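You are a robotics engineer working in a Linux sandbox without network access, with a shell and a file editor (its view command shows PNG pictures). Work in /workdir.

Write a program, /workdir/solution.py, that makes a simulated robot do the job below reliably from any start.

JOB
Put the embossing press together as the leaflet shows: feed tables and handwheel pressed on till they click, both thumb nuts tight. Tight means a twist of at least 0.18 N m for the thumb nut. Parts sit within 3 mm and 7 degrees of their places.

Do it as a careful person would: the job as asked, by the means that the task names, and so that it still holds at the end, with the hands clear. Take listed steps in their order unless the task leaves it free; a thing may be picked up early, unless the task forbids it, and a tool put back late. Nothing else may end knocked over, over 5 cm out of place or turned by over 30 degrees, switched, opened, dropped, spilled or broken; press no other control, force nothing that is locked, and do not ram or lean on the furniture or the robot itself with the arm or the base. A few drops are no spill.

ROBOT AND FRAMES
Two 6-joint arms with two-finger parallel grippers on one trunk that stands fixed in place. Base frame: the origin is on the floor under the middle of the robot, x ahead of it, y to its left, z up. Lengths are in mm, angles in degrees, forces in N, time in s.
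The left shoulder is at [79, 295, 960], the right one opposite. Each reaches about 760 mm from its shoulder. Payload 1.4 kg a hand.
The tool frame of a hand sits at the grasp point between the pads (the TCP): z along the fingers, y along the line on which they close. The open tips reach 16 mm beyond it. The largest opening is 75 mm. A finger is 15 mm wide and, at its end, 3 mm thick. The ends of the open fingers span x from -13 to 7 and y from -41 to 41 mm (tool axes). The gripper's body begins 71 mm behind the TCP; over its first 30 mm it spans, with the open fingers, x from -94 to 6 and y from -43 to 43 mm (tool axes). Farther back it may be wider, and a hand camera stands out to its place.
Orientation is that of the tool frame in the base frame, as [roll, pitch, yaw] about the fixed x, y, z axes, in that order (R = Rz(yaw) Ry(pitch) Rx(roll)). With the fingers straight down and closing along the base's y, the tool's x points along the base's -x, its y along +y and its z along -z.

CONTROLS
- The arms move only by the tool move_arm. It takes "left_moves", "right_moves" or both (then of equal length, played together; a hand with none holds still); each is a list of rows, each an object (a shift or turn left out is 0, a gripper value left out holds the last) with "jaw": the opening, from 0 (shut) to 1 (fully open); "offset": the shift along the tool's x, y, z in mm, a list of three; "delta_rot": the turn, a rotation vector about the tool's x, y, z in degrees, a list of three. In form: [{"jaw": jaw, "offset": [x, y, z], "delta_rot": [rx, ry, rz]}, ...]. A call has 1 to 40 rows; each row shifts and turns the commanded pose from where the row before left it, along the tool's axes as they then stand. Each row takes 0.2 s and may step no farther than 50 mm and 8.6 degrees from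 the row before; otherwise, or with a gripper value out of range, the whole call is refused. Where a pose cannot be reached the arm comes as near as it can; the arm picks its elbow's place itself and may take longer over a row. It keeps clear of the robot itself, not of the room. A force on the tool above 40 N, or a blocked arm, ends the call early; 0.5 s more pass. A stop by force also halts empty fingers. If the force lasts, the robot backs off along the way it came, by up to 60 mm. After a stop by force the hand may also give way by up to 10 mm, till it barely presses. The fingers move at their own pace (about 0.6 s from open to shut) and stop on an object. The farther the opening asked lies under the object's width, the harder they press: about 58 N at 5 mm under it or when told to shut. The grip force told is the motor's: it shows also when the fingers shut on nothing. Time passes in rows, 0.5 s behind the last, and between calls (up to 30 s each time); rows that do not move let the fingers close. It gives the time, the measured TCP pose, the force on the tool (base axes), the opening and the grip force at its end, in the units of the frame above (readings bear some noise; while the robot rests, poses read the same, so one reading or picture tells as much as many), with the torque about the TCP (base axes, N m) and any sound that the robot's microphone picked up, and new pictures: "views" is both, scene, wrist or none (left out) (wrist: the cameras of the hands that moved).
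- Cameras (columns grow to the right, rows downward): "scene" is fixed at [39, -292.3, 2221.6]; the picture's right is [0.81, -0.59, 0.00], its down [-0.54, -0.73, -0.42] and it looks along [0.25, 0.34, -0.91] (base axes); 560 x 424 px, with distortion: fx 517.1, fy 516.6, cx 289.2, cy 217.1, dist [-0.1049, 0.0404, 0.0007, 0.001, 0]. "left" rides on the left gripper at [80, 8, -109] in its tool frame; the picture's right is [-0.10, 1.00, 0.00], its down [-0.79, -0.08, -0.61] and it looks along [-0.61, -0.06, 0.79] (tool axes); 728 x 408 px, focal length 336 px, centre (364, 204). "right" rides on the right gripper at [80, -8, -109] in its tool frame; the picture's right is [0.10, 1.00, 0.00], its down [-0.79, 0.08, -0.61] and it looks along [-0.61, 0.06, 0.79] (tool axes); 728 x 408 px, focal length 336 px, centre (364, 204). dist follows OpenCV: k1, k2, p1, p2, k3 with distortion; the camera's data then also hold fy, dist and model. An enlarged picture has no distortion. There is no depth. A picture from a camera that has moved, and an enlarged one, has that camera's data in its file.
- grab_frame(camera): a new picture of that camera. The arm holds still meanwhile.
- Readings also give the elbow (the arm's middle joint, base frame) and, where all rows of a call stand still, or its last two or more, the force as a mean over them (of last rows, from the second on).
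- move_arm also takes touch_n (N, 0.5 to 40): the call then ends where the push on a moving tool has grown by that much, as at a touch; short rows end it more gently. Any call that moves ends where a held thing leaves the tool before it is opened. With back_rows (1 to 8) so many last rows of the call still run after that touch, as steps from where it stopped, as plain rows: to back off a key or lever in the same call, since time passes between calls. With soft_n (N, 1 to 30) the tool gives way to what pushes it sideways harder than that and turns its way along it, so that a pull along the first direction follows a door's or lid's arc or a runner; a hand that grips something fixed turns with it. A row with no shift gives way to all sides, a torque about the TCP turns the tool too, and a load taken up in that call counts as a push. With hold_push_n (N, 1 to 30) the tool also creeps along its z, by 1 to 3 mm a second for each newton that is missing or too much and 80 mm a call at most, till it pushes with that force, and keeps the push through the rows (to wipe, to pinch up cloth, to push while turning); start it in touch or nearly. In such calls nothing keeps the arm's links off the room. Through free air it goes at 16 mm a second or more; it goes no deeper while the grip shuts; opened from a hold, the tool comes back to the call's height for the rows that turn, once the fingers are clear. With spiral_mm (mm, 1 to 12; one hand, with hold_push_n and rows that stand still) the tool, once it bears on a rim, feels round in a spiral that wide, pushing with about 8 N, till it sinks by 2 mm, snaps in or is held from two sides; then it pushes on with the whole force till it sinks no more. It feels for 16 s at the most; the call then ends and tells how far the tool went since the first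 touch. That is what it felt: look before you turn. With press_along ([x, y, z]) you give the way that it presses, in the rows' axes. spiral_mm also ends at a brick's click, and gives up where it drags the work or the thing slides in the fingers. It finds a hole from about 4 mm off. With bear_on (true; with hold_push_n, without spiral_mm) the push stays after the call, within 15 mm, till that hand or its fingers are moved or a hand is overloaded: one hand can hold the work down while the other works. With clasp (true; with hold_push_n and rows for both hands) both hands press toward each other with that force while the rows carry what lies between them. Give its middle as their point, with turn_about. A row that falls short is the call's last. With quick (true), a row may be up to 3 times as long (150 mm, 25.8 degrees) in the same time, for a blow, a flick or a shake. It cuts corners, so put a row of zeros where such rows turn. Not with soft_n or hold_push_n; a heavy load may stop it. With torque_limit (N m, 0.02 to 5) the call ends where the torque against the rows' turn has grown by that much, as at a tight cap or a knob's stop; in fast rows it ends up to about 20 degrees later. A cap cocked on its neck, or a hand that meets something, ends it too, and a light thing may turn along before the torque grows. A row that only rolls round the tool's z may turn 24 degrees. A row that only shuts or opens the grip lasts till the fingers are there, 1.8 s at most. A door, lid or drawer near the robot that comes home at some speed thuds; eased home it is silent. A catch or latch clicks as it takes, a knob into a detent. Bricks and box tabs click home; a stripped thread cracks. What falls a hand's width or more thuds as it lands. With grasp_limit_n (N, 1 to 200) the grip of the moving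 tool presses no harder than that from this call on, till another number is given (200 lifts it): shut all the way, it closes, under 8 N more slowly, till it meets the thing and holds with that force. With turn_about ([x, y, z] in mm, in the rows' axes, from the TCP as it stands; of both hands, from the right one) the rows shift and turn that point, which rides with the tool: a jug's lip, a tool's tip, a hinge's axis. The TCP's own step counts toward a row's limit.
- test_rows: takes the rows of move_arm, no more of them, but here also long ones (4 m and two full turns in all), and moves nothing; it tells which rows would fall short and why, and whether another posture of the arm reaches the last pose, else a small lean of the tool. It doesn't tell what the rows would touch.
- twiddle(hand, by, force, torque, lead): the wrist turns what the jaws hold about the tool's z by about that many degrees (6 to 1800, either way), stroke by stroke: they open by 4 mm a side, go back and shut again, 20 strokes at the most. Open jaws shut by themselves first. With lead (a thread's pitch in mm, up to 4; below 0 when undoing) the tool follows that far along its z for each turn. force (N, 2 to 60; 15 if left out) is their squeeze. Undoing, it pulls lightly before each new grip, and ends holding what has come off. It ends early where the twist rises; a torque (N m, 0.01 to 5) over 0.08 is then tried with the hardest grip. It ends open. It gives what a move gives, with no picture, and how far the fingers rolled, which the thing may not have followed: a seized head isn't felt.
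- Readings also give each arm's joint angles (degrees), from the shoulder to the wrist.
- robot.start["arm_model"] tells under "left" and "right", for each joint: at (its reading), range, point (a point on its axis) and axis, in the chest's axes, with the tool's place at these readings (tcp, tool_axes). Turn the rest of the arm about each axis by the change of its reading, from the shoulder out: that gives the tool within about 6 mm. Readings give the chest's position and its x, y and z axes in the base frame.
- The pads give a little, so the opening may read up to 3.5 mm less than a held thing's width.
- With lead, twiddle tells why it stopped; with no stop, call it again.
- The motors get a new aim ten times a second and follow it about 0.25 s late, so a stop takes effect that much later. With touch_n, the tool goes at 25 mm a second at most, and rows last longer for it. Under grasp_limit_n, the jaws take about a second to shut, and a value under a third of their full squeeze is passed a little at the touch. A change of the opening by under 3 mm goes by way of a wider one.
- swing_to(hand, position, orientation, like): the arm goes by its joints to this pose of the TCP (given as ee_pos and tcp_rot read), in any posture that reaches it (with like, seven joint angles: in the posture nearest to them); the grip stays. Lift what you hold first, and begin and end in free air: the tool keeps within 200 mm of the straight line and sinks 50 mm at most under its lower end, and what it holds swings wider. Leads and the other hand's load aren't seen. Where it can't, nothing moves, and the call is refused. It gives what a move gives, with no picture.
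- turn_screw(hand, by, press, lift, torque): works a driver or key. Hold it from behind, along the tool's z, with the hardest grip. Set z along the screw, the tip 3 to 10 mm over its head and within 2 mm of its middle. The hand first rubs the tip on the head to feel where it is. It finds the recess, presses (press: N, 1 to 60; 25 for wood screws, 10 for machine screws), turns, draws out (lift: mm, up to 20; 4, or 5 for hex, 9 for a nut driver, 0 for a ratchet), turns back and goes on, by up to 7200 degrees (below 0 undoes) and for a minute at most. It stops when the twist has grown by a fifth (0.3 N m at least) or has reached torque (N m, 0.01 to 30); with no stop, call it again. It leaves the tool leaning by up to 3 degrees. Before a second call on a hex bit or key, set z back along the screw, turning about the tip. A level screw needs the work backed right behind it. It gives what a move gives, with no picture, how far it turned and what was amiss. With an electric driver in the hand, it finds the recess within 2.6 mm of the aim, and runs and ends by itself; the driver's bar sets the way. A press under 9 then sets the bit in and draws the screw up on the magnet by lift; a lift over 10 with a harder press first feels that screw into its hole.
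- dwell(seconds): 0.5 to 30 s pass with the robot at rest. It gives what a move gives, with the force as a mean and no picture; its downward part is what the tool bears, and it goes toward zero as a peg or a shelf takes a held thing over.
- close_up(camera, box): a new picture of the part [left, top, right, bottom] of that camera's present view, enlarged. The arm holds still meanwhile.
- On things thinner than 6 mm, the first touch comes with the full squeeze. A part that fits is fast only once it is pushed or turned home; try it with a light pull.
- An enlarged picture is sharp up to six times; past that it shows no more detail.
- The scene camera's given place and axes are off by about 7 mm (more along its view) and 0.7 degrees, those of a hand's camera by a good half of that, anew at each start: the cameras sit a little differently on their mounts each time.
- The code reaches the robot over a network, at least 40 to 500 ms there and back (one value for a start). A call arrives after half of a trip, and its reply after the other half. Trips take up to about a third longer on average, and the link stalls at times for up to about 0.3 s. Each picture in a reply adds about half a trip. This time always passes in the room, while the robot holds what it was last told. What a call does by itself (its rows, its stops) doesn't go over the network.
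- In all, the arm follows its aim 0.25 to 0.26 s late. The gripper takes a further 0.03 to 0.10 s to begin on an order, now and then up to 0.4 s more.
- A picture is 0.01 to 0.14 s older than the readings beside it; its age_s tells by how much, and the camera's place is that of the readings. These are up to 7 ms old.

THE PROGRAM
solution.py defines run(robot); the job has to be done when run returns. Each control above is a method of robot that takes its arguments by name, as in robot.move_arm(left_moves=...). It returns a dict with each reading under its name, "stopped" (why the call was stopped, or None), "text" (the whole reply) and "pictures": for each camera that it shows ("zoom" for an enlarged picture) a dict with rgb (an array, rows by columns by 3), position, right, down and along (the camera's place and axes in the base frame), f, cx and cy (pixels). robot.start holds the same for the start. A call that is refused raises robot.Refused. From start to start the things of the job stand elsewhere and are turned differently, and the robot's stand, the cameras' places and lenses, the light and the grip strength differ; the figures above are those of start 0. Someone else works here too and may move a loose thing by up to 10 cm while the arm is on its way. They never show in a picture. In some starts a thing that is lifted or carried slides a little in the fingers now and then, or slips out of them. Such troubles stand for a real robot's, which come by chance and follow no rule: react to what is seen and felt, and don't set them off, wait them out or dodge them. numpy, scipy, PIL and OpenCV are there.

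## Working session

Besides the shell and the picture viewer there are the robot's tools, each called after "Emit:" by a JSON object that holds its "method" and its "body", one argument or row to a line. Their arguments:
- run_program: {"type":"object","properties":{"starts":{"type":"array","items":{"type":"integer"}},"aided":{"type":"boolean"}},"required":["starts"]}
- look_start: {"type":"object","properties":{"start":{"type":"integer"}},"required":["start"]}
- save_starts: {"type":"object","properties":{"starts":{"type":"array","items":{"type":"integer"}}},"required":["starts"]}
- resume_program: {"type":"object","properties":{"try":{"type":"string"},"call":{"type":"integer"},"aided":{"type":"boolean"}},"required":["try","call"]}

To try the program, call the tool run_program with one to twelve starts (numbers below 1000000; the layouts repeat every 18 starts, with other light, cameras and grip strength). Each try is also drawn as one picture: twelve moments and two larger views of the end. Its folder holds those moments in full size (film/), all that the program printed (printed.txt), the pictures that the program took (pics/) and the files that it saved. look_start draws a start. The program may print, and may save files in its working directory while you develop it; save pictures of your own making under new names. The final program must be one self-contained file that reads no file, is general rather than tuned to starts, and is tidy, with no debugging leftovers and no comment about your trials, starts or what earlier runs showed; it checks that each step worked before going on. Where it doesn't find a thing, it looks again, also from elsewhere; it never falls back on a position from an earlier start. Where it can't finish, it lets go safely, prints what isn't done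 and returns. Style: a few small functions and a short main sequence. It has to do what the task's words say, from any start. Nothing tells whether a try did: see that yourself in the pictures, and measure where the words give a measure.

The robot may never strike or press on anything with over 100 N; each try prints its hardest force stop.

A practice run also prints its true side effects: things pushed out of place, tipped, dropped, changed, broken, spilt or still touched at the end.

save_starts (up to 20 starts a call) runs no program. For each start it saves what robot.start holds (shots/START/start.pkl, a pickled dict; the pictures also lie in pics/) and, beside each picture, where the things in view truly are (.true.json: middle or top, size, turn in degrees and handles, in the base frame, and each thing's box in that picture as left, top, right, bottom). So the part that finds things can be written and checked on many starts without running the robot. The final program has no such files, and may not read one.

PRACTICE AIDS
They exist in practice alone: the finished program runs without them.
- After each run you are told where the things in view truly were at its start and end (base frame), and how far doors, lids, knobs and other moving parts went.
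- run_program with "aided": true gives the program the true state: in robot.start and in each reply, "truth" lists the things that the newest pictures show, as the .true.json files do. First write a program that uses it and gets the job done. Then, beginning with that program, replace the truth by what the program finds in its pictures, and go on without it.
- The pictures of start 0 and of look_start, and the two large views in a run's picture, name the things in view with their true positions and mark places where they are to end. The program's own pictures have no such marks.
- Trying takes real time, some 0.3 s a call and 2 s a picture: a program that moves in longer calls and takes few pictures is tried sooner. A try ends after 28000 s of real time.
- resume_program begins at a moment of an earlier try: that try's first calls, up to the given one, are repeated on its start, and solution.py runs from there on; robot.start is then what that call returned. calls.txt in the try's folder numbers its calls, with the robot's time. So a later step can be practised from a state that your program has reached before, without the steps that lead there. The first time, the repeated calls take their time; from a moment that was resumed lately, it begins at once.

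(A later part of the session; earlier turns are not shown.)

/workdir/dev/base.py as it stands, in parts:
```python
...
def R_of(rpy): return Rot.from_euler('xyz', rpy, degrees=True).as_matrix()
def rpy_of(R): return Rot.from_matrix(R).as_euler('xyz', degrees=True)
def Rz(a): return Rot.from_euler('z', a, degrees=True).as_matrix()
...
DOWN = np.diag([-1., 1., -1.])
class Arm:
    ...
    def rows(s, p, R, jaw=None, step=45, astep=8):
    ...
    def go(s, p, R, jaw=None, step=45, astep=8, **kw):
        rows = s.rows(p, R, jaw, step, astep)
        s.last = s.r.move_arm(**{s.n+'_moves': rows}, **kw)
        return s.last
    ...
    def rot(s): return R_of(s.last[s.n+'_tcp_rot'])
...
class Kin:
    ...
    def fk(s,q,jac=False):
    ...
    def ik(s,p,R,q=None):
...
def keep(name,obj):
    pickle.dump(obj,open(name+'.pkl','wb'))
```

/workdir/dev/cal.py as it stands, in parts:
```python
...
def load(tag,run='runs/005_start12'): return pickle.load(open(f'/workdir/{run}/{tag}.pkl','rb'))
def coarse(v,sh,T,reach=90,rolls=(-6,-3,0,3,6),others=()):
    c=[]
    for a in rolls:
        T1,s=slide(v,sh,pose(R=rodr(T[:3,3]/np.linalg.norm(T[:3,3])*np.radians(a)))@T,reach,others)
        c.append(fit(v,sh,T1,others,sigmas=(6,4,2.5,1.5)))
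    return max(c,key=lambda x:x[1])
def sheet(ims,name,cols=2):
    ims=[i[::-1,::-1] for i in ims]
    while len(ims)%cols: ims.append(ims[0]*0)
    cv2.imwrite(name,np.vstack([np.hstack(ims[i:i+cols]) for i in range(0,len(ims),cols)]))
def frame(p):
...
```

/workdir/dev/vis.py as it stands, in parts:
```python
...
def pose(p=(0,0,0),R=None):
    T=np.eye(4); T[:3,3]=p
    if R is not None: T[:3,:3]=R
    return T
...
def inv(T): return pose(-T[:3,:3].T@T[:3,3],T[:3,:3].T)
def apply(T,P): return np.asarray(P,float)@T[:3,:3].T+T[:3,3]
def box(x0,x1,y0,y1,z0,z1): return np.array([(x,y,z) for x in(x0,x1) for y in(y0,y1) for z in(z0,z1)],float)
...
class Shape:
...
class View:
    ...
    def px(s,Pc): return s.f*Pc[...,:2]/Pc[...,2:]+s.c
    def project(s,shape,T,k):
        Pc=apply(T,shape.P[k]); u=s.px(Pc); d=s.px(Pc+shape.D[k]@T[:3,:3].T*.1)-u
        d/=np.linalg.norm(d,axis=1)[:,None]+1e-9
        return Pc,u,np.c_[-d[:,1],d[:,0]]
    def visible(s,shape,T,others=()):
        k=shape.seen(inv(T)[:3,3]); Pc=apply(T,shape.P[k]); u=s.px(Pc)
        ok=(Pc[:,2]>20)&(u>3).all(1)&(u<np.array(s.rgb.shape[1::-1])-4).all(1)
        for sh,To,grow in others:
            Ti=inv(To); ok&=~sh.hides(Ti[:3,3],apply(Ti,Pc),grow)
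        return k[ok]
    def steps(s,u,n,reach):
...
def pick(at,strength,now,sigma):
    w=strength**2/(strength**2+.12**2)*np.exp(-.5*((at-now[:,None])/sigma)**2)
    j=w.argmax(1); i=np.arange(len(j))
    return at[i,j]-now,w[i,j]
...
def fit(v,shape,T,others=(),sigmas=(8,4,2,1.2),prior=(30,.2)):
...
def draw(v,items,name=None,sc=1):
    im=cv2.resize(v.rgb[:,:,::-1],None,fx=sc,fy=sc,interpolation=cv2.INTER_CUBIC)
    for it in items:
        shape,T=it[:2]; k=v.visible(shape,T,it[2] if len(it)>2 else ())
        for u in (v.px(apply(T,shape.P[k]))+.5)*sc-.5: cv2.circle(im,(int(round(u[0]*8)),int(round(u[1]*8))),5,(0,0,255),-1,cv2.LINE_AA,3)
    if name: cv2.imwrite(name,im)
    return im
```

```bash
cd /workdir; cat dev/base.py > solution.py; cat >> solution.py <<'E'
def run(robot):
    np.set_printoptions(precision=2,suppress=True,linewidth=160)
    out=open('o.txt','w')
    def P(*a): print(*a,file=out)
    a=Arm(robot,'right'); K=Kin(robot.start,'right')
    def read(r): return np.array(r['right_ee_pos']),R_of(r['right_tcp_rot'])
    p0=np.array([400,-330,900.]); 
    r=robot.swing_to(hand='right',position=p0.tolist(),orientation=rpy_of(DOWN).tolist()); a.p=p0.copy(); a.R=DOWN.copy()
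    P('swing',r['t'],read(r)[0]-p0, K.ik(*read(r))[0]-K.ik(p0,DOWN)[0])
    r=robot.move_arm(right_moves=[{}]); P('still',r['t'],read(r)[0]-p0)
    q0=K.ik(p0,DOWN)[0]; log=[]
    def goq(q,extra=0):
        p,R=K.fk(q); r=robot.move_arm(right_moves=a.rows(p,R)+[{}]*extra); qq=K.ik(*read(r),q)[0]; log.append((q,qq,r)); return qq
    for j in range(6):
        seq=[-2,0,.1,.2,.3,.4,.5,.6,.7,.8,.9,1,1.2,1.4,3,0,-.1,-.2,-.3,-.4,-.5,-.6,-.7,-.8,-.9,-1,-1.2,-1.4,0]
        P(j,np.array([d-(goq(q0+np.eye(6)[j]*d)[j]-q0[j]) for d in seq]))
    keep('log',log)
    r=robot.swing_to(hand='right',position=(p0+[3,0,-3]).tolist(),orientation=rpy_of(DOWN).tolist()); a.p=p0+[3,0,-3]; a.R=DOWN.copy()
    P('swing',r['t'],read(r)[0]-a.p)
    r=a.go([440,-440,820],DOWN,jaw=0); P(read(r)[0]-a.p,r['right_force'])
    r=a.go([440,-440,750],DOWN,touch_n=6); P(r['text'])
    for i in range(12):
        r=robot.move_arm(right_moves=[{'offset':[0,0,4 if i else 0]},{},{}]); P(read(r)[0],r['right_tcp_rot'],r['right_force'],r['stopped'])
    r=robot.move_arm(right_moves=[{'offset':[0,0,-40]}]*3);  P(read(r)[0],r['right_tcp_rot'],r['right_force'],r['stopped'])
E
```

```text
(no output)
```

Emit:
{"method": "run_program", "body": {
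  "starts": [12,1]
}}

```text
start 12: the program ran to its end; ended at 255 s after 192 calls; force stops 0; side effects: none; picture: runs/008_start12/film.png
truly, at the start (base frame, mm): press frame middle [380.0, 0.0, 814.0], turned -90.0 degrees; steel roller middle [351.0, 182.0, 780.0], turned 180.0 degrees; brass roller middle [416.0, 190.0, 780.0], turned 180.0 degrees; bearing block middle [224.0, -40.0, 770.0], turned -100.0 degrees; bearing block middle [398.0, -98.0, 775.0], turned -174.0 degrees; bridge bar middle [420.0, -195.0, 778.0], turned -90.0 degrees; feed table middle [222.0, 217.0, 780.0], turned -177.0 degrees; thumb nut middle [286.0, -198.0, 774.0], turned 142.0 degrees; feed table middle [262.0, 38.0, 781.0], turned 121.0 degrees; thumb nut middle [226.0, -174.0, 770.0], turned 59.0 degrees; handwheel middle [341.0, -245.0, 790.0], turned 180.0 degrees; grey kit board middle [345.0, 0.0, 765.0], turned -90.0 degrees; rest block middle [420.0, -195.0, 773.0], turned -90.0 degrees; cutting plate middle [545.0, 181.0, 761.0], turned -85.0 degrees; tag die middle [512.0, -149.0, 764.0], turned -98.0 degrees; tree die middle [517.0, -203.0, 764.0], turned -84.0 degrees
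truly, at the end (base frame, mm): press frame middle [380.0, 0.0, 814.0], turned -90.0 degrees; steel roller middle [351.0, 182.0, 780.0], turned 180.0 degrees; brass roller middle [416.0, 190.0, 780.0], turned 180.0 degrees; bearing block middle [224.0, -40.0, 770.0], turned -100.0 degrees; bearing block middle [398.0, -98.0, 775.0], turned -174.0 degrees; bridge bar middle [420.0, -195.0, 778.0], turned -90.0 degrees; feed table middle [222.0, 217.0, 780.0], turned -177.0 degrees; thumb nut middle [286.0, -198.0, 774.0], turned 142.0 degrees; feed table middle [262.0, 38.0, 781.0], turned 121.0 degrees; thumb nut middle [226.0, -174.0, 770.0], turned 59.0 degrees; handwheel middle [341.0, -245.0, 790.0], turned 180.0 degrees; card blank middle [530.0, -470.0, 760.0], turned -83.0 degrees; card blank middle [520.0, -380.0, 760.0], turned -93.0 degrees; card blank middle [525.0, -295.0, 760.0], turned -86.0 degrees; rest block middle [420.0, -195.0, 773.0], turned -90.0 degrees; tree die middle [517.0, -203.0, 764.0], turned -84.0 degrees

start 1: the program ran to its end; ended at 197 s after 192 calls; force stops 0; side effects: none; picture: runs/008_start1/film.png
truly, at the start (base frame, mm): press frame middle [501.0, 65.0, 813.0], turned 87.0 degrees; steel roller middle [401.0, 232.0, 780.0], turned 180.0 degrees; brass roller middle [466.0, 240.0, 780.0], turned 180.0 degrees; bearing block middle [306.0, 199.0, 775.0], turned 133.0 degrees; bearing block middle [398.0, -296.0, 769.0], turned -171.0 degrees; bridge bar middle [470.0, -145.0, 778.0], turned -90.0 degrees; feed table middle [290.0, 262.0, 781.0], turned 4.0 degrees; thumb nut middle [255.0, -175.0, 768.0], turned -112.0 degrees; feed table middle [313.0, 132.0, 781.0], turned 111.0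 degrees; thumb nut middle [325.0, 67.0, 774.0], turned -22.0 degrees; handwheel middle [391.0, -195.0, 790.0], turned 180.0 degrees; grey kit board middle [395.0, 50.0, 765.0], turned -90.0 degrees; rest block middle [470.0, -145.0, 773.0], turned -90.0 degrees; tree die middle [567.0, -153.0, 764.0], turned -84.0 degrees; tag die middle [562.0, -99.0, 764.0], turned -98.0 degrees; die tray middle [590.0, -125.0, 765.0], turned -87.0 degrees
truly, at the end (base frame, mm): press frame middle [501.0, 65.0, 813.0], turned 87.0 degrees; steel roller middle [401.0, 232.0, 780.0], turned 180.0 degrees; brass roller middle [466.0, 240.0, 780.0], turned 180.0 degrees; bearing block middle [306.0, 199.0, 775.0], turned 133.0 degrees; bearing block middle [398.0, -296.0, 769.0], turned -171.0 degrees; bridge bar middle [470.0, -145.0, 778.0], turned -90.0 degrees; feed table middle [290.0, 262.0, 781.0], turned 4.0 degrees; thumb nut middle [255.0, -175.0, 768.0], turned -112.0 degrees; feed table middle [313.0, 132.0, 781.0], turned 111.0 degrees; thumb nut middle [325.0, 67.0, 774.0], turned -22.0 degrees; handwheel middle [391.0, -195.0, 790.0], turned 180.0 degrees; card blank middle [580.0, -420.0, 760.0], turned -83.0 degrees; card blank middle [570.0, -330.0, 760.0], turned -93.0 degrees; card blank middle [575.0, -245.0, 760.0], turned -86.0 degrees; grey kit board middle [395.0, 50.0, 765.0], turned -90.0 degrees; rest block middle [470.0, -145.0, 773.0], turned -90.0 degrees
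```

```bash
cd /workdir; cat runs/008*/o.txt | grep -v -e ^left -e ^chest; cat runs/009*/o.txt | head -20
```

```text
swing 1.3 [3.8 1.1 7.4] [ 0.23 -1.07 -0.41 -0.13  0.08  0.33]
still 2.2 [ 3.5 -0.2  7. ]
0 [-0.33  0.43  0.36  0.3   0.22  0.3   0.32  0.29  0.21  0.3   0.38  0.36  0.49  0.48  0.26 -0.19 -0.12 -0.14 -0.17 -0.09 -0.15 -0.16 -0.26 -0.17 -0.26 -0.3
 -0.36 -0.25  0.41]
1 [-0.6   1.15  1.04  1.16  1.25  0.91  0.98  0.82  0.58  0.65  0.73  0.82  0.66  0.56  0.94 -1.17 -0.64 -0.7  -0.86 -0.72 -0.83 -0.88 -0.98 -1.06 -1.1  -1.16
 -0.81 -0.78  0.49]
2 [-0.34  0.41  0.54  0.11  0.12  0.13  0.15  0.2  -0.06  0.13  0.2   0.29  0.48  0.25  0.81  0.31  0.39  0.25  0.19  0.09  0.4   0.25  0.15  0.09  0.03  0.08
 -0.   -0.24  0.02]
3 [-0.16  0.61  0.7   0.16  0.39  0.48  0.53  0.6   0.7   0.1   0.3   0.4   0.54  0.27  0.07 -0.8  -0.93 -1.06 -0.79 -0.44 -0.66 -0.78 -0.53 -0.49 -0.58 -0.68
 -0.41 -0.54  0.32]
4 [-0.48  0.32  0.42  0.52  0.62  0.72  0.22  0.32  0.32  0.42  0.52  0.62  0.41  0.61  0.51 -0.29 -0.39 -0.49 -0.59 -0.28 -0.38 -0.51 -0.32 -0.42 -0.52 -0.62
 -0.52 -0.72  0.47]
5 [-0.52  0.31  0.36  0.25  0.35  0.31  0.41  0.46  0.24  0.37  0.31  0.36  0.4   0.32  0.34 -0.37 -0.47 -0.6  -0.7  -0.21 -0.33 -0.43 -0.54 -0.64 -0.74 -0.37
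 -0.49 -0.69  0.43]
swing 173.9 [-3.2  0.7  1.8]
[-2.2  3.2  2.5] [-3.4, 1.7, 1.3]
t: 179.0
right_ee_pos: [443.1, -438.6, 775.3]
right_tcp_rot: [-179.8, 0.9, -179.8]
right_force: [0.1, -0.1, 0.3]
right_torque: [0.04, 0.01, 0.0]
right_grip_width: 0.0
right_grasp_force: 40.9
right_joint angles: [-18.0, 49.6, 0.0, 81.3, 48.3, 89.9, -18.2]
right_elbow: [268.0, -370.6, 1131.8]
right joints allow a turn about the tool's z of: [140.0, -100.0]
stopped in row 2 (right hand): the force on the tool changed by as much as was asked; the commanded pose now lies on the row's line, as far along as the tool got
[ 443.2 -438.6  775.4] [-179.8, 0.9, -179.8] [1.7, -0.1, 0.8] None
[ 443.4 -438.9  774.9] [-179.8, 0.9, -179.9] [0.0, 0.8, 1.9] None
[ 444.2 -438.8  774.5] [-179.8, 1.0, -179.8] [0.8, 0.0, 3.4] None
[ 444.2 -438.8  774.1] [-179.8, 1.0, -179.8] [0.0, 0.4, 5.0] None
[ 444.1 -438.9  773.5] [-179.8, 1.0, -179.8] [-2.4, 0.8, 5.8] None
[ 444.1 -438.9  773. ] [-179.8, 1.0, -179.8] [-2.4, 1.4, 6.7] None
[ 443.8 -438.7  772.4] [-179.8, 1.0, -179.8] [-3.9, 1.9, 9.1] None
[ 443.7 -439.   771.9] [-179.8, 0.9, -179.9] [-4.8, 2.5, 10.2] None
[ 443.8 -439.   771.9] [-179.8, 0.8, -179.9] [-4.4, 1.8, 11.9] None
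[ 443.7 -439.2  771.5] [-179.8, 0.8, -179.9] [-4.7, 3.0, 14.0] None
[ 443.9 -439.2  771. ] [-179.8, 0.8, -179.9] [-3.6, 1.6, 15.2] None
[ 443.9 -438.9  770.6] [-179.8, 0.8, -179.8] [-4.5, 1.6, 16.7] None
[ 440.6 -438.2  845.7] [-179.9, 0.6, -179.9] [-2.0, 1.8, -1.3] None
swing 1.6 [ 3.1 -0.2  6.3] [ 0.35 -0.82 -0.46  0.01  0.81  0.35]
still 2.9 [ 2.8 -1.6  6.3]
0 [-0.25  0.18  0.21  0.26  0.24  0.34  0.2   0.24  0.13  0.1   0.14  0.17  0.12  0.11  0.09 -0.25 -0.3  -0.33 -0.42 -0.42 -0.29 -0.39 -0.39 -0.47 -0.46 -0.56
 -0.53 -0.18  0.34]
1 [-0.68  0.9   0.8   0.72  0.81  0.93  0.76  0.83  0.74  0.84  0.7   0.76  0.74  0.63  0.84 -0.79 -0.52 -0.66 -0.76 -0.67 -0.83 -0.87 -1.   -1.12 -0.88 -1.
 -1.03 -0.89  0.39]
2 [-0.75 -0.2  -0.01  0.05 -0.11 -0.02  0.09  0.16 -0.1   0.02  0.07  0.32  0.4   0.2   0.6  -0.69 -0.76 -0.36 -0.31 -0.25 -0.36 -0.15 -0.25 -0.34 -0.44 -0.51
 -0.36 -0.35  0.15]
3 [-0.52  0.24  0.07  0.26  0.38  0.35  0.36  0.36  0.47  0.57  0.12  0.2   0.4   0.48  0.33 -0.87 -0.86 -0.96 -0.25 -0.34 -0.44 -0.55 -0.39 -0.49 -0.59 -0.33
 -0.51 -0.56  0.25]
4 [-0.59  0.51  0.51  0.61  0.71  0.41  0.41  0.41  0.61  0.61  0.71  0.3   0.5   0.7   0.51 -0.59 -0.6  -0.69 -0.79 -0.19 -0.29 -0.39 -0.49 -0.59 -0.69 -0.79
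 -0.39 -0.59  0.41]
5 [-0.35  0.45  0.12  0.19  0.34  0.3   0.42  0.52  0.62  0.56  0.66  0.49  0.5   0.52  0.55 -0.21 -0.4  -0.41 -0.51 -0.39 -0.49 -0.38 -0.44 -0.41 -0.51 -0.61
 -0.36 -0.44  0.26]
swing 227.5 [-2.6 -0.2  2.1]
[-2.8  2.4  2.1] [-6.0, 2.9, -0.7]
t: 233.1
right_ee_pos: [443.7, -440.2, 776.6]
right_tcp_rot: [-179.6, 0.9, 179.8]
right_force: [1.3, 0.4, 0.5]
right_torque: [-0.03, 0.03, 0.01]
right_grip_width: 0.1
right_grasp_force: 35.6
right_joint angles: [-18.1, 49.6, 0.0, 81.0, 48.5, 90.2, -17.9]
right_elbow: [270.3, -369.0, 1133.2]
right joints allow a turn about the tool's z of: [140.0, -100.0]
stopped in row 2 (right hand): the force on the tool changed by as much as was asked; the commanded pose now lies on the row's line, as far along as the tool got
[ 443.8 -440.2  776.6] [-179.6, 0.9, 179.8] [0.2, 1.1, 0.4] None
[ 443.7 -440.5  776.5] [-179.6, 0.9, 179.7] [0.2, 0.3, 0.6] None
[ 443.8 -440.3  776.3] [-179.6, 0.9, 179.8] [-0.1, -0.1, 2.5] None
[ 443.7 -440.5  776.2] [-179.6, 0.9, 179.7] [-1.1, 0.9, 3.9] None
[ 443.9 -440.8  776.1] [-179.6, 0.9, 179.7] [-1.0, 0.1, 6.7] None
[ 443.9 -440.8  775.9] [-179.6, 0.9, 179.7] [-1.5, 0.1, 8.3] None
[ 444.  -440.6  775.8] [-179.6, 0.9, 179.8] [-2.2, 0.3, 9.9] None
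[ 444.  -440.6  775.6] [-179.6, 0.9, 179.8] [-1.5, 2.0, 10.4] None
[ 443.5 -440.8  775.5] [-179.6, 0.9, 179.7] [-2.3, 1.3, 12.2] None
[ 443.5 -440.7  775.3] [-179.5, 0.9, 179.7] [-2.6, 0.5, 14.4] None
[ 443.5 -440.7  775.2] [-179.5, 0.9, 179.7] [-3.8, 2.1, 15.5] None
[ 443.6 -440.5  775. ] [-179.5, 0.8, 179.8] [-4.5, 1.8, 17.8] None
[ 440.2 -438.6  848. ] [-179.7, 0.3, 179.7] [0.8, 0.4, -1.2] Nonecat: 'runs/009*/o.txt': No such file or directory
```

```bash
cd /workdir; cat dev/base.py > solution.py; cat >> solution.py <<'E'
def run(robot):
    rng=np.random.default_rng(0)
    Arm(robot,'left').go([250,350,990],DOWN)
    a=Arm(robot,'right'); R=Rz(45)@DOWN; p0=np.array([360,-30,915.])
    a.go(p0,R); log=[]
    tan=np.array([-.7,.7,0]); rad=np.array([.7,.7,0]); up=np.array([0,0,1.])
    paths={'A':[6*tan+15*up,3*tan+8*up,0*up],'B':[6*tan+20*up,3*tan+14*up,8*up,4*up,0*up],'C':[15*up,8*up,0*up],
           'D':[6*tan+12*up,4.5*tan+10*up,3*tan+8*up,1.5*tan+6*up,4*up,2*up,0*up],'E':[12*tan+25*up,12*tan+25*up,10*up,10*up,0*up]}
    for name,path in paths.items():
        for i in range(12):
            p=p0+rng.uniform(-1.5,1.5,3)*[1,1,0.3]
            rows=sum([a.rows(p+d,R) for d in [path[0]]+path],[])
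            r=robot.move_arm(right_moves=rows+[{}],views='wrist')
            r2=robot.move_arm(right_moves=a.rows(p-4*up,R)+a.rows(p-8*up,R)+[{}])
            log.append((name,p,R,r,r2))
    keep('log',log)
E
cat > dev/an2.py <<'E'
from cal import *
from base import R_of
log=pickle.load(open(sys.argv[1]+'/log.pkl','rb'))
par=dict(bx=62,by=66,h=11,x0=44.1,x1=56,y0=5.5,y1=21.5,y2=30,z2=33,slot=24.2,top=76.2,ch=2,px=29.6,py=20.6,pc=37.1,rw=3,rh=15.5,sr=3,st=94.7,sx=50,sy=13.5)
sh=Shape(*frame(par)); W=pose([380,0,767])@rot('z',-90)
E=None; out={}; M=np.array([[.7,.7,0],[-.7,.7,0],[0,0,1]])
for name,p,R,r,r2 in log:
    v=View(r['pictures']['right']); Tr=pose(r['right_ee_pos'],R_of(r['right_tcp_rot']))
    T=coarse(v,sh,inv(v.T)@W)[0] if E is None else inv(v.T)@E
    T,s=fit(v,sh,T,sigmas=(4,2,1.2,1)); E=v.T@T
    true=W@inv(T)@inv(v.T)@Tr
    out.setdefault(name,[]).append(np.r_[M@(Tr[:3,3]-p),M@(true[:3,3]-p),M@(true[:3,3]-Tr[:3,3]),M@(np.array(r2['right_ee_pos'])-Tr[:3,3])])
print('radial,tang,z: read-cmd, true-cmd, true-read, next 8 mm')
for k,o in out.items(): o=np.array(o)[1:]; print(k,o.mean(0),'\n  sd',o.std(0))
E
```

```text
(no output)
```

Emit:
{"method": "run_program", "body": {
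  "starts": [30]
}}

```text
start 30: the program ran to its end; ended at 236 s after 122 calls; force stops 0; side effects: none; picture: runs/009_start30/film.png
truly, at the start (base frame, mm): press frame middle [380.0, 0.0, 814.0], turned -90.0 degrees; steel roller middle [351.0, 182.0, 780.0], turned 180.0 degrees; brass roller middle [416.0, 190.0, 780.0], turned 180.0 degrees; bearing block middle [224.0, -40.0, 770.0], turned -100.0 degrees; bearing block middle [398.0, -98.0, 775.0], turned -174.0 degrees; bridge bar middle [420.0, -195.0, 778.0], turned -90.0 degrees; feed table middle [222.0, 217.0, 780.0], turned -177.0 degrees; thumb nut middle [286.0, -198.0, 774.0], turned 142.0 degrees; feed table middle [262.0, 38.0, 781.0], turned 121.0 degrees; thumb nut middle [226.0, -174.0, 770.0], turned 59.0 degrees; handwheel middle [341.0, -245.0, 790.0], turned 180.0 degrees; grey kit board middle [345.0, 0.0, 765.0], turned -90.0 degrees; rest block middle [420.0, -195.0, 773.0], turned -90.0 degrees; cutting plate middle [545.0, 181.0, 761.0], turned -85.0 degrees; tag die middle [512.0, -149.0, 764.0], turned -98.0 degrees; tree die middle [517.0, -203.0, 764.0], turned -84.0 degrees
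truly, at the end (base frame, mm): press frame middle [380.0, 0.0, 814.0], turned -90.0 degrees; steel roller middle [351.0, 182.0, 780.0], turned 180.0 degrees; brass roller middle [416.0, 190.0, 780.0], turned 180.0 degrees; bearing block middle [224.0, -40.0, 770.0], turned -100.0 degrees; bearing block middle [398.0, -98.0, 775.0], turned -174.0 degrees; bridge bar middle [420.0, -195.0, 778.0], turned -90.0 degrees; feed table middle [222.0, 217.0, 780.0], turned -177.0 degrees; thumb nut middle [286.0, -198.0, 774.0], turned 142.0 degrees; feed table middle [262.0, 38.0, 781.0], turned 121.0 degrees; thumb nut middle [226.0, -174.0, 770.0], turned 59.0 degrees; handwheel middle [341.0, -245.0, 790.0], turned 180.0 degrees; grey kit board middle [345.0, 0.0, 765.0], turned -90.0 degrees; rest block middle [420.0, -195.0, 773.0], turned -90.0 degrees; tag die middle [512.0, -149.0, 764.0], turned -98.0 degrees; frosted plastic shim middle [565.0, -35.0, 760.0], turned -97.0 degrees; press leaflet middle [380.0, 540.0, 893.0], turned -68.0 degrees
```

```bash
cd /workdir; python3 dev/an2.py runs/009_start30
```

```text
radial,tang,z: read-cmd, true-cmd, true-read, next 8 mm
A [ 0.98  2.14  2.45  4.45 10.41 -1.75  3.47  8.27 -4.21  0.03 -0.25 -7.19] 
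  sd [0.89 0.87 1.99 0.98 0.94 1.99 0.16 0.19 0.11 1.11 0.39 1.5 ]
B [ 0.96  1.12  1.8   4.47  9.37 -2.39  3.51  8.25 -4.19  0.14 -0.24 -7.15] 
  sd [0.78 0.55 1.75 0.82 0.69 1.76 0.09 0.31 0.11 0.79 0.53 1.13]
C [ 0.89 -0.11  2.49  4.49  7.48 -1.62  3.6   7.59 -4.11  0.38 -0.04 -7.08] 
  sd [0.9  0.64 1.77 0.87 1.09 1.87 0.27 0.55 0.37 0.75 0.22 1.23]
D [ 0.95 -0.11  1.13  4.51  8.02 -3.21  3.56  8.13 -4.34  0.18  0.08 -7.33] 
  sd [0.45 0.47 1.12 0.51 0.61 1.12 0.11 0.19 0.14 0.97 0.23 1.54]
E [ 0.49 -0.21  1.41  3.94  8.06 -2.91  3.45  8.27 -4.32  0.72 -0.18 -6.75] 
  sd [1.16 0.64 2.51 1.22 0.66 2.54 0.15 0.17 0.14 0.87 0.26 1.21]
```

```bash
cd /workdir; cat > dev/cal4.py <<'E'
from cal import *
from base import R_of
from scipy.optimize import least_squares
def tool(r,n): return pose(r[n+'_ee_pos'],R_of(r[n+'_tcp_rot']))
def lines(p,w):
    g=type('G',(),p)
    L=[[(g.f0,g.t0,g.z0-2),(g.f1,g.t1,-6)],[(g.f1,g.t2,-12),(g.f1,g.t3,-36)],[(g.b0,0,g.z0-6),(g.b1,0,-25)],[(g.f0-1,0,g.z0),(g.f0-1,2,g.z0)]]
    L=[np.array(l,float)+[0,w/2+g.gap,0] for l in L]
    return L+[l*[1,-1,1] for l in L]
def mk(p,w): return Shape([box(500,501,0,1,0,1)],[(l,(1,0,0)) for l in lines(p,w)],step=.7)
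par=dict(z0=15,f0=7,f1=7,t0=2.7,t1=6,t2=8,t3=17,b0=-10,b1=-38,gap=0)
data=[]
for n in('left','right'):
    for j in(1,.5,0):
        l=load(f'jaw_{n}_{j}','runs/006_start12')
        for pic in(l['z'],l['r']['pictures'][n]):
            v=View(pic); data.append((n,v,inv(v.T)@tool(l['r'],n),j*75,))
        print(l['r'][n+'_grip_width'],end=' ')
off={}
for n in('left','right'):
    best=[]
    for x in(-4,0,4):
      for y in(-4,0,4):
        _,v,T,w=[d for d in data if d[0]==n][1]
        T1,s=fit(v,mk(par,w),pose(T[:3,3]+[x,y,0],T[:3,:3]),prior=(5,.001),sigmas=(8,5,3,2)); best.append((s,(inv(T)@T1)[:3,3]))
    off[n]=max(best,key=lambda x:x[0])[1]
names=[k for k in par if k not in('z0','f0')]
x=np.r_[[par[k] for k in names],off['left'],off['right']]; x0=x.copy()
for sg in(8,6,4,3,2,1.5,1.2):
    obs=[]
    for n,v,T,w in data:
        p={**par,**dict(zip(names,x))}; sh=mk(p,w); Tn=T@pose(x[-6:-3] if n=='left' else x[-3:])
        k=v.visible(sh,Tn); k=k[sh.P[k,0]<100]
        if w==0: k=k[sh.P[k,0]>0]
        Pc,u,nn=v.project(sh,Tn,k); at,st=v.steps(u,nn,int(2.5*sg)+1); r,wt=pick(at,st,np.zeros(len(k)),sg); obs.append((sh,k,u+r[:,None]*nn,nn,np.sqrt(wt)))
    def res(x):
        p={**par,**dict(zip(names,x))}; out=[(x-x0)*.3]
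        for (n,v,T,w),(sh,k,u,nn,wt) in zip(data,obs):
            V=np.vstack([box(500,501,0,1,0,1)]+lines(p,w)); P=V[sh.I[k]]*(1-sh.t[k])+V[sh.J[k]]*sh.t[k]
            out.append(((v.px(apply(T@pose(x[-6:-3] if n=='left' else x[-3:]),P))-u)*nn).sum(1)*wt)
        return np.concatenate(out)
    x=least_squares(res,x).x
par.update(zip(names,x)); print({k:round(float(v),2) for k,v in par.items()},x[-6:],[round(float((o[4]**2).mean()),2) for o in obs])
sheet([draw(v,[(mk(par,w),T@pose(x[-6:-3] if n=='left' else x[-3:]))]) for n,v,T,w in [data[i] for i in(2,6)]],'dev/a.png')
D=[];sh=mk(par,75)
for s in range(18):
    d=pickle.load(open(f'shots/{s}/start.pkl','rb'))
    for n in('left','right'):
        v=View(d['pictures'][n]); T=inv(v.T)@tool(d,n)
        T1,sc=max([fit(v,sh,pose(T[:3,3]+[a,b,0],T[:3,:3]),prior=(5,.001),sigmas=(8,5,3,2,1.2)) for a in(-4,0,4) for b in(-4,0,4)],key=lambda x:x[1])
        D.append(np.r_[(inv(T)@T1)[:3,3],sc])
D=np.array(D); print(D.mean(0),D.std(0),D[:,3].min(),D[24:26],D.min(0),D.max(0))
E
python3 dev/cal4.py
```

```text
74.9 38.2 0.0 75.1 37.7 0.1 {'z0': 15.0, 'f0': 7.0, 'f1': 7.37, 't0': 1.36, 't1': 4.56, 't2': 5.33, 't3': 15.41, 'b0': -15.69, 'b1': -37.63, 'gap': 0.58} [-0.3   0.3  -4.68 -1.63  2.06 -6.17] [0.74, 0.87, 0.4, 0.62, 0.63, 0.78, 0.76, 0.89, 0.51, 0.7, 0.69, 0.84]
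[ 1.84  0.01 -1.98  0.9 ] [3.69 2.8  3.51 0.04] 0.7999893702805151 [[-0.79  0.61 -5.03  0.94]
 [-1.98  1.42 -6.02  0.87]] [-4.56 -5.26 -9.36  0.8 ] [10.94  6.68  4.71  0.97]
```

View /workdir/dev/a.png

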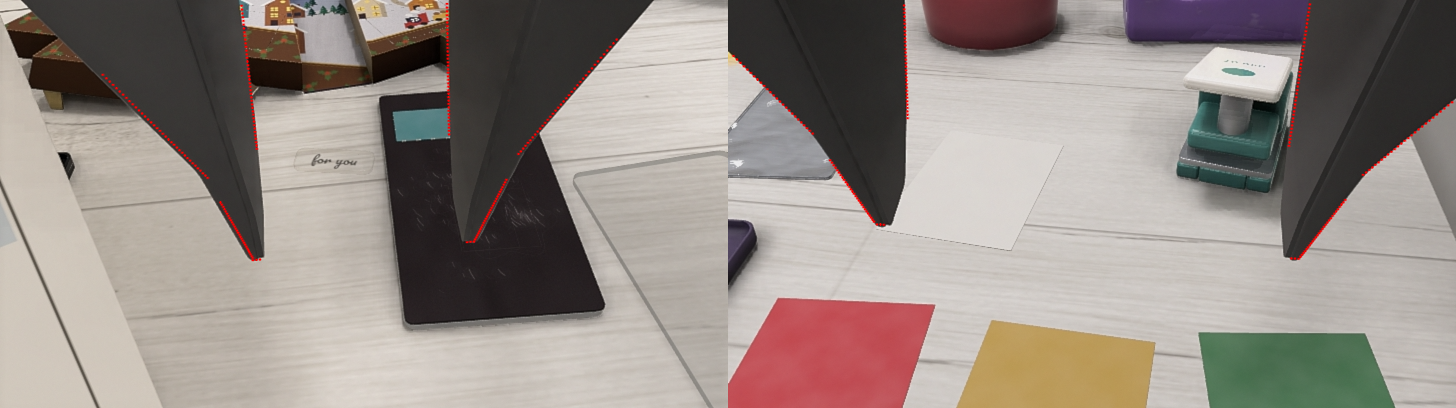

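```bash
cd /workdir; mkdir -p src; cat > src/10_geometry.py <<'E'
"""Puts the embossing press together.

Every part is a union of convex solids. The solids serve twice: their edges are
fitted to the hand cameras' pictures, and they keep planned hand poses clear.
Poses are 4x4 matrices in the base frame, in mm; angles are in degrees.
"""
from dataclasses import dataclass
from functools import lru_cache
from itertools import product

import cv2
import numpy as np
from scipy.optimize import least_squares
from scipy.spatial import ConvexHull
from scipy.spatial.transform import Rotation


# ---------------------------------------------------------------- poses and solids

def pose(p=(0, 0, 0), R=np.eye(3)):
    T = np.eye(4)
    T[:3, :3], T[:3, 3] = R, p
    return T


def shift(x=0, y=0, z=0):
    return pose((x, y, z))


def spin(vector):
    """The rotation by a vector in radians, as a pose."""
    return pose(R=cv2.Rodrigues(np.asarray(vector, float))[0])


def turn(axis, degrees):
    return spin(np.eye(3)["xyz".index(axis)] * np.radians(degrees))


def inv(T):
    return pose(-T[:3, :3].T @ T[:3, 3], T[:3, :3].T)


def apply(T, points):
    return np.asarray(points, float) @ T[:3, :3].T + T[:3, 3]


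def gap(A, B):
    """The shift and the turn (radians) that lead from pose B to pose A, in base axes."""
    return np.r_[A[:3, 3] - B[:3, 3], Rotation.from_matrix(A[:3, :3] @ B[:3, :3].T).as_rotvec()]


def nudge(T, step):
    return pose(T[:3, 3] + step[:3], spin(step[3:])[:3, :3] @ T[:3, :3])


def moved(T, by):
    return pose(by) @ T


def unit(v):
    return v / (np.linalg.norm(v, axis=-1, keepdims=True) + 1e-12)


def angle(a, b):
    return np.degrees(np.arccos(np.clip(unit(a) @ unit(b), -1, 1)))


def box(x0, x1, y0, y1, z0, z1):
    return np.array(list(product((x0, x1), (y0, y1), (z0, z1))), float)


def ring(radius, z, x=0, y=0, sides=28):
    a = np.arange(sides) * 2 * np.pi / sides
    return np.c_[x + radius * np.cos(a), y + radius * np.sin(a), np.full(sides, float(z))]


def rod(radius, z0, z1, x=0, y=0, sides=28):
    return np.vstack([ring(radius, z, x, y, sides) for z in (z0, z1)])


def along_x(points):
    return points[:, [2, 0, 1]]


def prism(x0, x1, outline):
    return np.array([(x, y, z) for x in (x0, x1) for y, z in outline], float)


def paired(solids):
    return solids + [s * [-1, -1, 1] for s in solids]


class Shape:
    """Convex solids and lines drawn on them, with sample points along all their edges."""

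    def __init__(self, solids, lines=(), spacing=1.5):
        self.solids, self.planes, edges = solids, [], []
        self.corners = np.vstack([*solids, *(points for points, _ in lines)])
        self.middle = (self.corners.min(0) + self.corners.max(0)) / 2
        self.radius = np.linalg.norm(self.corners - self.middle, axis=1).max()
        for corners in solids:
            hull = ConvexHull(corners)
            normals = hull.equations[:, :3]
            self.planes.append(np.unique(hull.equations.round(5) + 0.0, axis=0))
            edges += [(*corners[np.delete(hull.simplices[f], k)], normals[f], normals[g])
                      for (f, k), g in np.ndenumerate(hull.neighbors)
                      if g > f and normals[f] @ normals[g] < 0.9999]
        edges += [(points[i - 1], points[i], normal, normal) for points, normal in lines
                  for i in range(len(points) == 2, len(points))]
        samples = [(a + (b - a) * (k + 0.5) / n, unit(b - a), left, right) for a, b, left, right in edges
                   for n in [max(1, round(np.linalg.norm(b - a) / spacing))] for k in range(n)]
        P, D, A, B = np.array(samples, float).transpose(1, 0, 2)
        cos = (A * B).sum(1, keepdims=True)
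        over_a = self.depth(P + 0.05 * A - 0.15 * unit(B - cos * A)) > 0
        over_b = self.depth(P + 0.05 * B - 0.15 * unit(A - cos * B)) > 0
        beyond = self.depth(P + 0.1 * (A + B)) > 0
        real = ~(over_a | over_b | beyond) | ((over_a != over_b) & beyond)
        self.points, self.runs, self.faces = P[real], D[real], (A[real], B[real])
        self.round = ((cos > 0.86) & (cos < 0.9999))[real, 0]

    def depth(self, points):
        """How deep the points lie inside; below zero outside."""
        inside = [-(points @ q[:, :3].T + q[:, 3]).max(-1) for q in self.planes]
        return np.max(inside + [np.full(points.shape[:-1], -1e3)], axis=0)

    def hides(self, eye, points, grown=-0.12):
        hidden = np.zeros(len(points), bool)
        for q in self.planes:
            rate = (points - eye) @ q[:, :3].T + 1e-12
            t = (grown - q[:, :3] @ eye - q[:, 3]) / rate
            hidden |= np.where(rate < 0, t, 0).max(1) < np.where(rate > 0, t, 1).min(1).clip(max=1)
        return hidden

    def edges_from(self, eye, outline_only=False):
        """The indices of the edge samples that show from a point."""
        a, b = (((eye - self.points) * normal).sum(1) > 0 for normal in self.faces)
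        facing = np.flatnonzero(np.where(self.round | outline_only, a != b, a | b))
        return facing[~self.hides(eye, self.points[facing])]


# ---------------------------------------------------------------- the kit and the gripper
# The frame's origin is under the middle of its base; x runs along the rollers, z up.

def frame_shape():
    half = [box(44.1, 56, -21.5, 21.5, 12, 25.2),
            np.vstack([rod(3, 77.2, 94, 50, 13.5, 16), ring(1.6, 96, 50, 13.5, 16)])]
    for s in (1, -1):
        half += [prism(44.1, 56, [(s * 5.5, 25.2), (s * 21.5, 25.2), (s * 21.5, 77.2), (s * 7.5, 77.2), (s * 5.5, 75.2)]),
                 prism(44.1, 56, [(s * 21.5, 12), (s * 30, 12), (s * 21.5, 34)]),
                 box(s * 29.7, s * 32.5, 13.6, 60.6, 12, 16.5),
                 box(-29.7, 29.7, 37.1 + s * 20.7, 37.1 + s * 23.5, 12, 16.5)]
    return Shape([box(-62, 62, -66, 66, 0.7, 12)] + paired(half), spacing=2)


ROLLER = [along_x(rod(13.95, -36.1, 36.1)), along_x(rod(8, -43, 43))]
SHAPES = {
    "frame": frame_shape(),
    "table": Shape([box(-29, 29, -20, 20, -15.2, 15.2)]),
    "steel": Shape(ROLLER + [along_x(rod(5, -62, 63)), along_x(rod(7.9, 63, 66)),
                             along_x(np.vstack([rod(4, 66, 76.4), ring(2.8, 77.9)]))]),
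    "brass": Shape(ROLLER + [along_x(rod(5, -62, 62))]),
    "block": Shape([box(-7.1, 7.1, -4.95, 4.95, -9.5, 9.5)] + paired([box(7.1, 10.7, -10, 10, -5.85, 5.85)]), spacing=1),
    "bridge": Shape([box(-64, 64, -21.9, 21.9, 0, 7.9)] + paired([box(45.5, 54.5, -4.3, 4.3, -11.6, 0)]),
                    [(ring(3.5, 7.9, 50 * s, 13.5 * s, 16), (0, 0, 1)) for s in (1, -1)]),
    "nut": Shape([rod(13.8, -6, 6), rod(7, -10, -6)],
                 [(ring(3.35, 6, sides=16), (0, 0, 1)), (ring(3.35, -10, sides=16), (0, 0, -1))], spacing=1),
    "wheel": Shape([along_x(rod(24, -8.8, 8.8))],
                   [(along_x(ring(4.3, -8.8)), (-1, 0, 0)), (along_x(ring(9, 8.8)), (1, 0, 0))]),
    "board": Shape([box(-110, 110, -285, 285, -6, 0)], spacing=5),
}

FINGER_LINES = [[(7, 1.95, 13), (7.4, 5.15, -6)], [(7.4, 5.9, -12), (7.4, 16, -36)],
                [(-15.7, 0.6, 9), (-37.6, 0.6, -25)], [(6, 0.6, 15), (6, 2.6, 15)]]
FINGER_SECTIONS = [(15, -4, 2.5), (-9, -26, 5.7), (-35, -62, 15.5), (-46, -94, 20.5), (-60, -94, 21)]  # z, back, thickness


def on_both_fingers(points, opening):
    return [(np.array(points, float) + [0, opening / 2, 0]) * [1, s, 1] for s in (1, -1)]


@lru_cache(None)
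def gripper_shape(opening):
    sections = [list(product((7.3, back), (0, thick), (z,))) for z, back, thick in FINGER_SECTIONS]
    fingers = [s for a, b in zip(sections, sections[1:]) for s in on_both_fingers(a + b, opening)]
    return Shape(fingers + [box(-94, 0, -43, 43, -100, -54)], spacing=5)
E
cat > src/20_vision.py <<'E'


# ---------------------------------------------------------------- fitting shapes to pictures

class View:
    """A hand camera's picture. `eye` is the camera's pose; `screens` are (shape, pose) that hide things."""

    def __init__(self, picture, eye, screens=()):
        self.rgb, self.f, self.eye, self.screens = picture["rgb"], picture["f"], eye, list(screens)
        self.centre = np.array([picture["cx"], picture["cy"]]) - 0.5
        self.size = np.array(self.rgb.shape[1::-1])
        self.image = np.log(cv2.GaussianBlur(self.rgb.astype(np.float32), (0, 0), 0.7) + 25)
        self.cache = {}

    def pixels(self, points):
        local = apply(inv(self.eye), points)
        return self.f * local[..., :2] / np.maximum(local[..., 2:], 1) + self.centre

    def ray(self, pixel):
        return unit(self.eye[:3, :3] @ np.r_[(pixel - self.centre) / self.f, 1])

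    def shows(self, points, screens=()):
        u = self.pixels(points)
        free = (u > 3).all(1) & (u < self.size - 4).all(1)
        for shape, T in [*self.screens, *screens]:
            if free.any():
                free[free] = ~shape.hides(apply(inv(T), self.eye[:3, 3]), apply(inv(T), points[free]), 0.5)
        return free

    def edges(self, shape, T, screens=(), outline_only=False):
        """The visible edge samples: their indices, pixels and normals in the picture."""
        k = shape.edges_from(apply(inv(T), self.eye[:3, 3]), outline_only)
        k = k[self.shows(apply(T, shape.points[k]), screens)]
        u = self.pixels(apply(T, shape.points[k]))
        run = unit(self.pixels(apply(T, shape.points[k] + 0.1 * shape.runs[k])) - u)
        return k, u, run[:, ::-1] * [-1, 1]

    def steps(self, u, normals, reach):
        """Where the colour steps along each normal, and by how much."""
        r = np.arange(-reach - 2, reach + 3)
        profile = 0
        for aside in (-1.5, 0, 1.5):
            grid = ((u + aside * normals[:, ::-1] * [1, -1])[:, None] + r[:, None] * normals[:, None]).astype(np.float32)
            profile = profile + cv2.remap(self.image, grid, None, cv2.INTER_LINEAR, borderMode=cv2.BORDER_REPLICATE) / 3
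        slope = np.linalg.norm(profile[:, 2:] - profile[:, :-2], axis=2)
        a, b, c = slope[:, :-2], slope[:, 1:-1], slope[:, 2:]
        peak = (b > a) & (b >= c)
        return r[2:-2] + peak * 0.5 * (a - c) / np.minimum(a - 2 * b + c, -1e-9), peak * b


@dataclass
class Fit:
    T: np.ndarray
    score: float = 0.0
    weight: np.ndarray = None


def fit(view, shape, T, doubt=(20, 20, 20, 10, 10, 10), axes=np.eye(3), screens=(), ranges=(6, 3.5, 2, 1.2),
        contrast=0.12, outline_only=False, expected=None):
    """Pull a shape's edges onto the picture's. `doubt` is the spread of the expected pose along and about `axes`."""
    expected = T if expected is None else expected
    both = np.kron(np.eye(2), axes)
    prior = both @ np.diag(12 / np.r_[doubt[:3], np.radians(doubt[3:])] ** 2) @ both.T
    R, eye = view.eye[:3, :3], view.eye[:3, 3]
    for spread in ranges:
        k, start, normals = view.edges(shape, T, screens, outline_only)
        if len(k) < 12:
            return Fit(T)
        at, strength = view.steps(start, normals, int(2.5 * spread) + 1)
        strength = strength ** 2 / (strength ** 2 + contrast ** 2)
        for _ in range(5):
            points = apply(T, shape.points[k])
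            off = at - ((view.pixels(points) - start) * normals).sum(1)[:, None]
            pull = strength * np.exp(-0.5 * (off / spread) ** 2)
            best = np.arange(len(k)), pull.argmax(1)
            local = (points - eye) @ R
            rate = (np.c_[normals, -(normals * local[:, :2]).sum(1) / local[:, 2]] * view.f / local[:, 2:]) @ R.T
            J = np.c_[rate, np.cross(points - T[:3, 3], rate)]
            weighted = J.T * pull[best] / spread ** 2
            T = nudge(T, np.linalg.solve(weighted @ J + prior, weighted @ off[best] + prior @ gap(expected, T)))
    return Fit(T, pull[best].mean(), weighted @ J)
E
cat > src/40_hand.py <<'E'


# ---------------------------------------------------------------- the arms

UP = np.array([0, 0, 1.0])
DOWN = turn("y", 180)
LIMITS = np.array([(-140, 140), (-88, 118), (16, 175), (-88, 88), (-88, 88), (-118, 118)])


def tool_pose(q, shoulder):
    """Forward kinematics. Joints: swivel, shoulder, elbow, wrist pitch, wrist tilt, roll."""
    return (pose(shoulder) @ turn("z", q[0]) @ shift(20) @ turn("y", q[1]) @ shift(z=264) @ turn("y", q[2])
            @ shift(-60, 0, 245) @ turn("y", q[3]) @ shift(z=74) @ turn("x", q[4]) @ turn("z", q[5]) @ shift(44, 0, 166.7))


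def joints(T, shoulder):
    """Inverse kinematics for one pose or an array of them."""
    x, z = T[..., :3, 0], T[..., :3, 2]
    wrist = T[..., :3, 3] - 44 * x - 166.7 * z - shoulder
    swivel = np.arctan2(wrist[..., 1], wrist[..., 0])
    c, s = np.cos(swivel), np.sin(swivel)
    tilt = np.arcsin(np.clip(z[..., 0] * s - z[..., 1] * c, -1, 1))
    pitch = np.arctan2(z[..., 0] * c + z[..., 1] * s, z[..., 2]) % (2 * np.pi)
    out = np.hypot(wrist[..., 0], wrist[..., 1]) - 20 - 74 * np.sin(pitch)
    up = wrist[..., 2] - 74 * np.cos(pitch)
    forearm = np.hypot(60, 245)
    bend = np.arccos(np.clip((out ** 2 + up ** 2 - 264 ** 2 - forearm ** 2) / (2 * 264 * forearm), -1, 1))
    lift = np.arctan2(out, up) - np.arctan2(forearm * np.sin(bend), 264 + forearm * np.cos(bend))
    elbow = bend + np.arctan2(60, 245)
    ahead = np.stack([c * np.cos(pitch), s * np.cos(pitch), -np.sin(pitch)], -1)
    roll = np.arctan2((np.cross(ahead, x) * z).sum(-1), (ahead * x).sum(-1))
    return np.degrees(np.stack([swivel, lift, elbow, pitch - lift - elbow, tilt, roll], -1))
E
cat > dev/build.sh <<'E'
#!/bin/bash
# dev/lib.py = library only; solution.py = library + given experiment (or the real main)
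cd /workdir; cat src/[0-8]*.py > dev/lib.py; cat dev/lib.py ${1:-src/90_main.py} > solution.py
E
chmod +x dev/build.sh; cat src/[0-8]*.py > dev/lib.py
cat > dev/t.py <<'E'
import sys,pickle; sys.path.insert(0,'/workdir/dev')
from lib import *
from base import R_of
np.set_printoptions(precision=2,suppress=True,linewidth=160)
import glob
for f in sorted(glob.glob('runs/005_start12/*.pkl'))[::5]:
    l=pickle.load(open(f,'rb')); n=l['hand']; r=l['r']; T=pose(r[n+'_ee_pos'],R_of(r[n+'_tcp_rot'])); sh=np.array([60,300 if n=='left' else -300,960])
    q=joints(T,sh); print(n,q,np.array(r[n+'_joint angles'])[[0,1,3,4,5,6]],np.abs(gap(tool_pose(q,sh),T)).max().round(4))
# offsets from frame sightings
tags=[f'frame{i}' for i in range(6)]+[f'frameR{i}' for i in range(3)]
par,poses=pickle.load(open('dev/frame.pkl','rb')); W=pose([380,0,767.3])@turn('z',-90)
for n,idx,off in(('left',range(6),[-.3,.3,-4.7]),('right',range(6,9),[-1.6,2,-6.2])):
    sh=np.array([60,300 if n=='left' else -300,960]); D=[]
    for i in idx:
        l=pickle.load(open(f'runs/005_start12/{tags[i]}.pkl','rb')); r=l['r']; T=pose(r[n+'_ee_pos'],R_of(r[n+'_tcp_rot'])); p=l['z']
        C=pose(p['position'],Rotation.from_matrix(np.c_[p['right'],p['down'],p['along']]).as_matrix())
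        true=W@inv(poses[i])@inv(C)@T@pose(off); print(n,joints(true,sh)-joints(T,sh),gap(true,T)[:3])
E
python3 dev/t.py
```

```text
right [30.97 29.58 98.13 51.28 -0.33 30.87] [31.  29.7 98.1 51.3 89.7 30.8] 0.0
left [-10.13  18.89 112.8   41.07   7.25  49.24] [ 10.1  19.  112.8  41.   82.7 -49.2] 0.0
left [-41.64  25.32  85.04  70.34  -0.04   3.26] [41.6 25.3 85.2 70.2 90.  -3.3] 0.0
right [47.66 26.17 81.45 71.42 -0.59 47.67] [47.7 26.2 81.5 71.4 89.4 47.6] 0.0
left [-22.53  12.09 120.38  46.73  -0.43 -21.82] [ 22.5  12.1 120.4  46.6  90.4  21.8] 0.0
right [ 10.79   5.31 125.97  48.05   0.22  10.39] [ 10.8   5.4 126.   48.   90.2  10.4] 0.0
left [ 0.04  1.57 -2.27  3.19 -2.77  0.25] [ 3.6   8.6  -0.21]
left [-0.2   1.33 -1.76  2.66 -2.85 -0.02] [2.09 7.67 1.52]
left [-0.12  2.18 -3.38  3.54 -2.53  0.32] [3.38 5.83 2.96]
left [-0.03  3.16 -5.54  4.68 -2.34  0.58] [4.1  5.04 2.4 ]
left [ 0.1   1.82 -2.67  3.83 -2.55  0.73] [ 0.27  8.57 -2.15]
left [ 0.63  1.38 -0.84  2.15 -2.15  0.75] [ 3.04 11.31 -4.53]
right [ 0.66 -1.48  2.1  -2.23 -1.22 -0.18] [-5.74  5.    0.31]
right [ 0.54 -2.18  3.17 -2.88 -1.48 -0.52] [-5.63  4.65 -1.69]
right [-0.12 -1.62  2.19 -1.89 -1.57 -1.47] [-1.59  3.33  1.27]
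```

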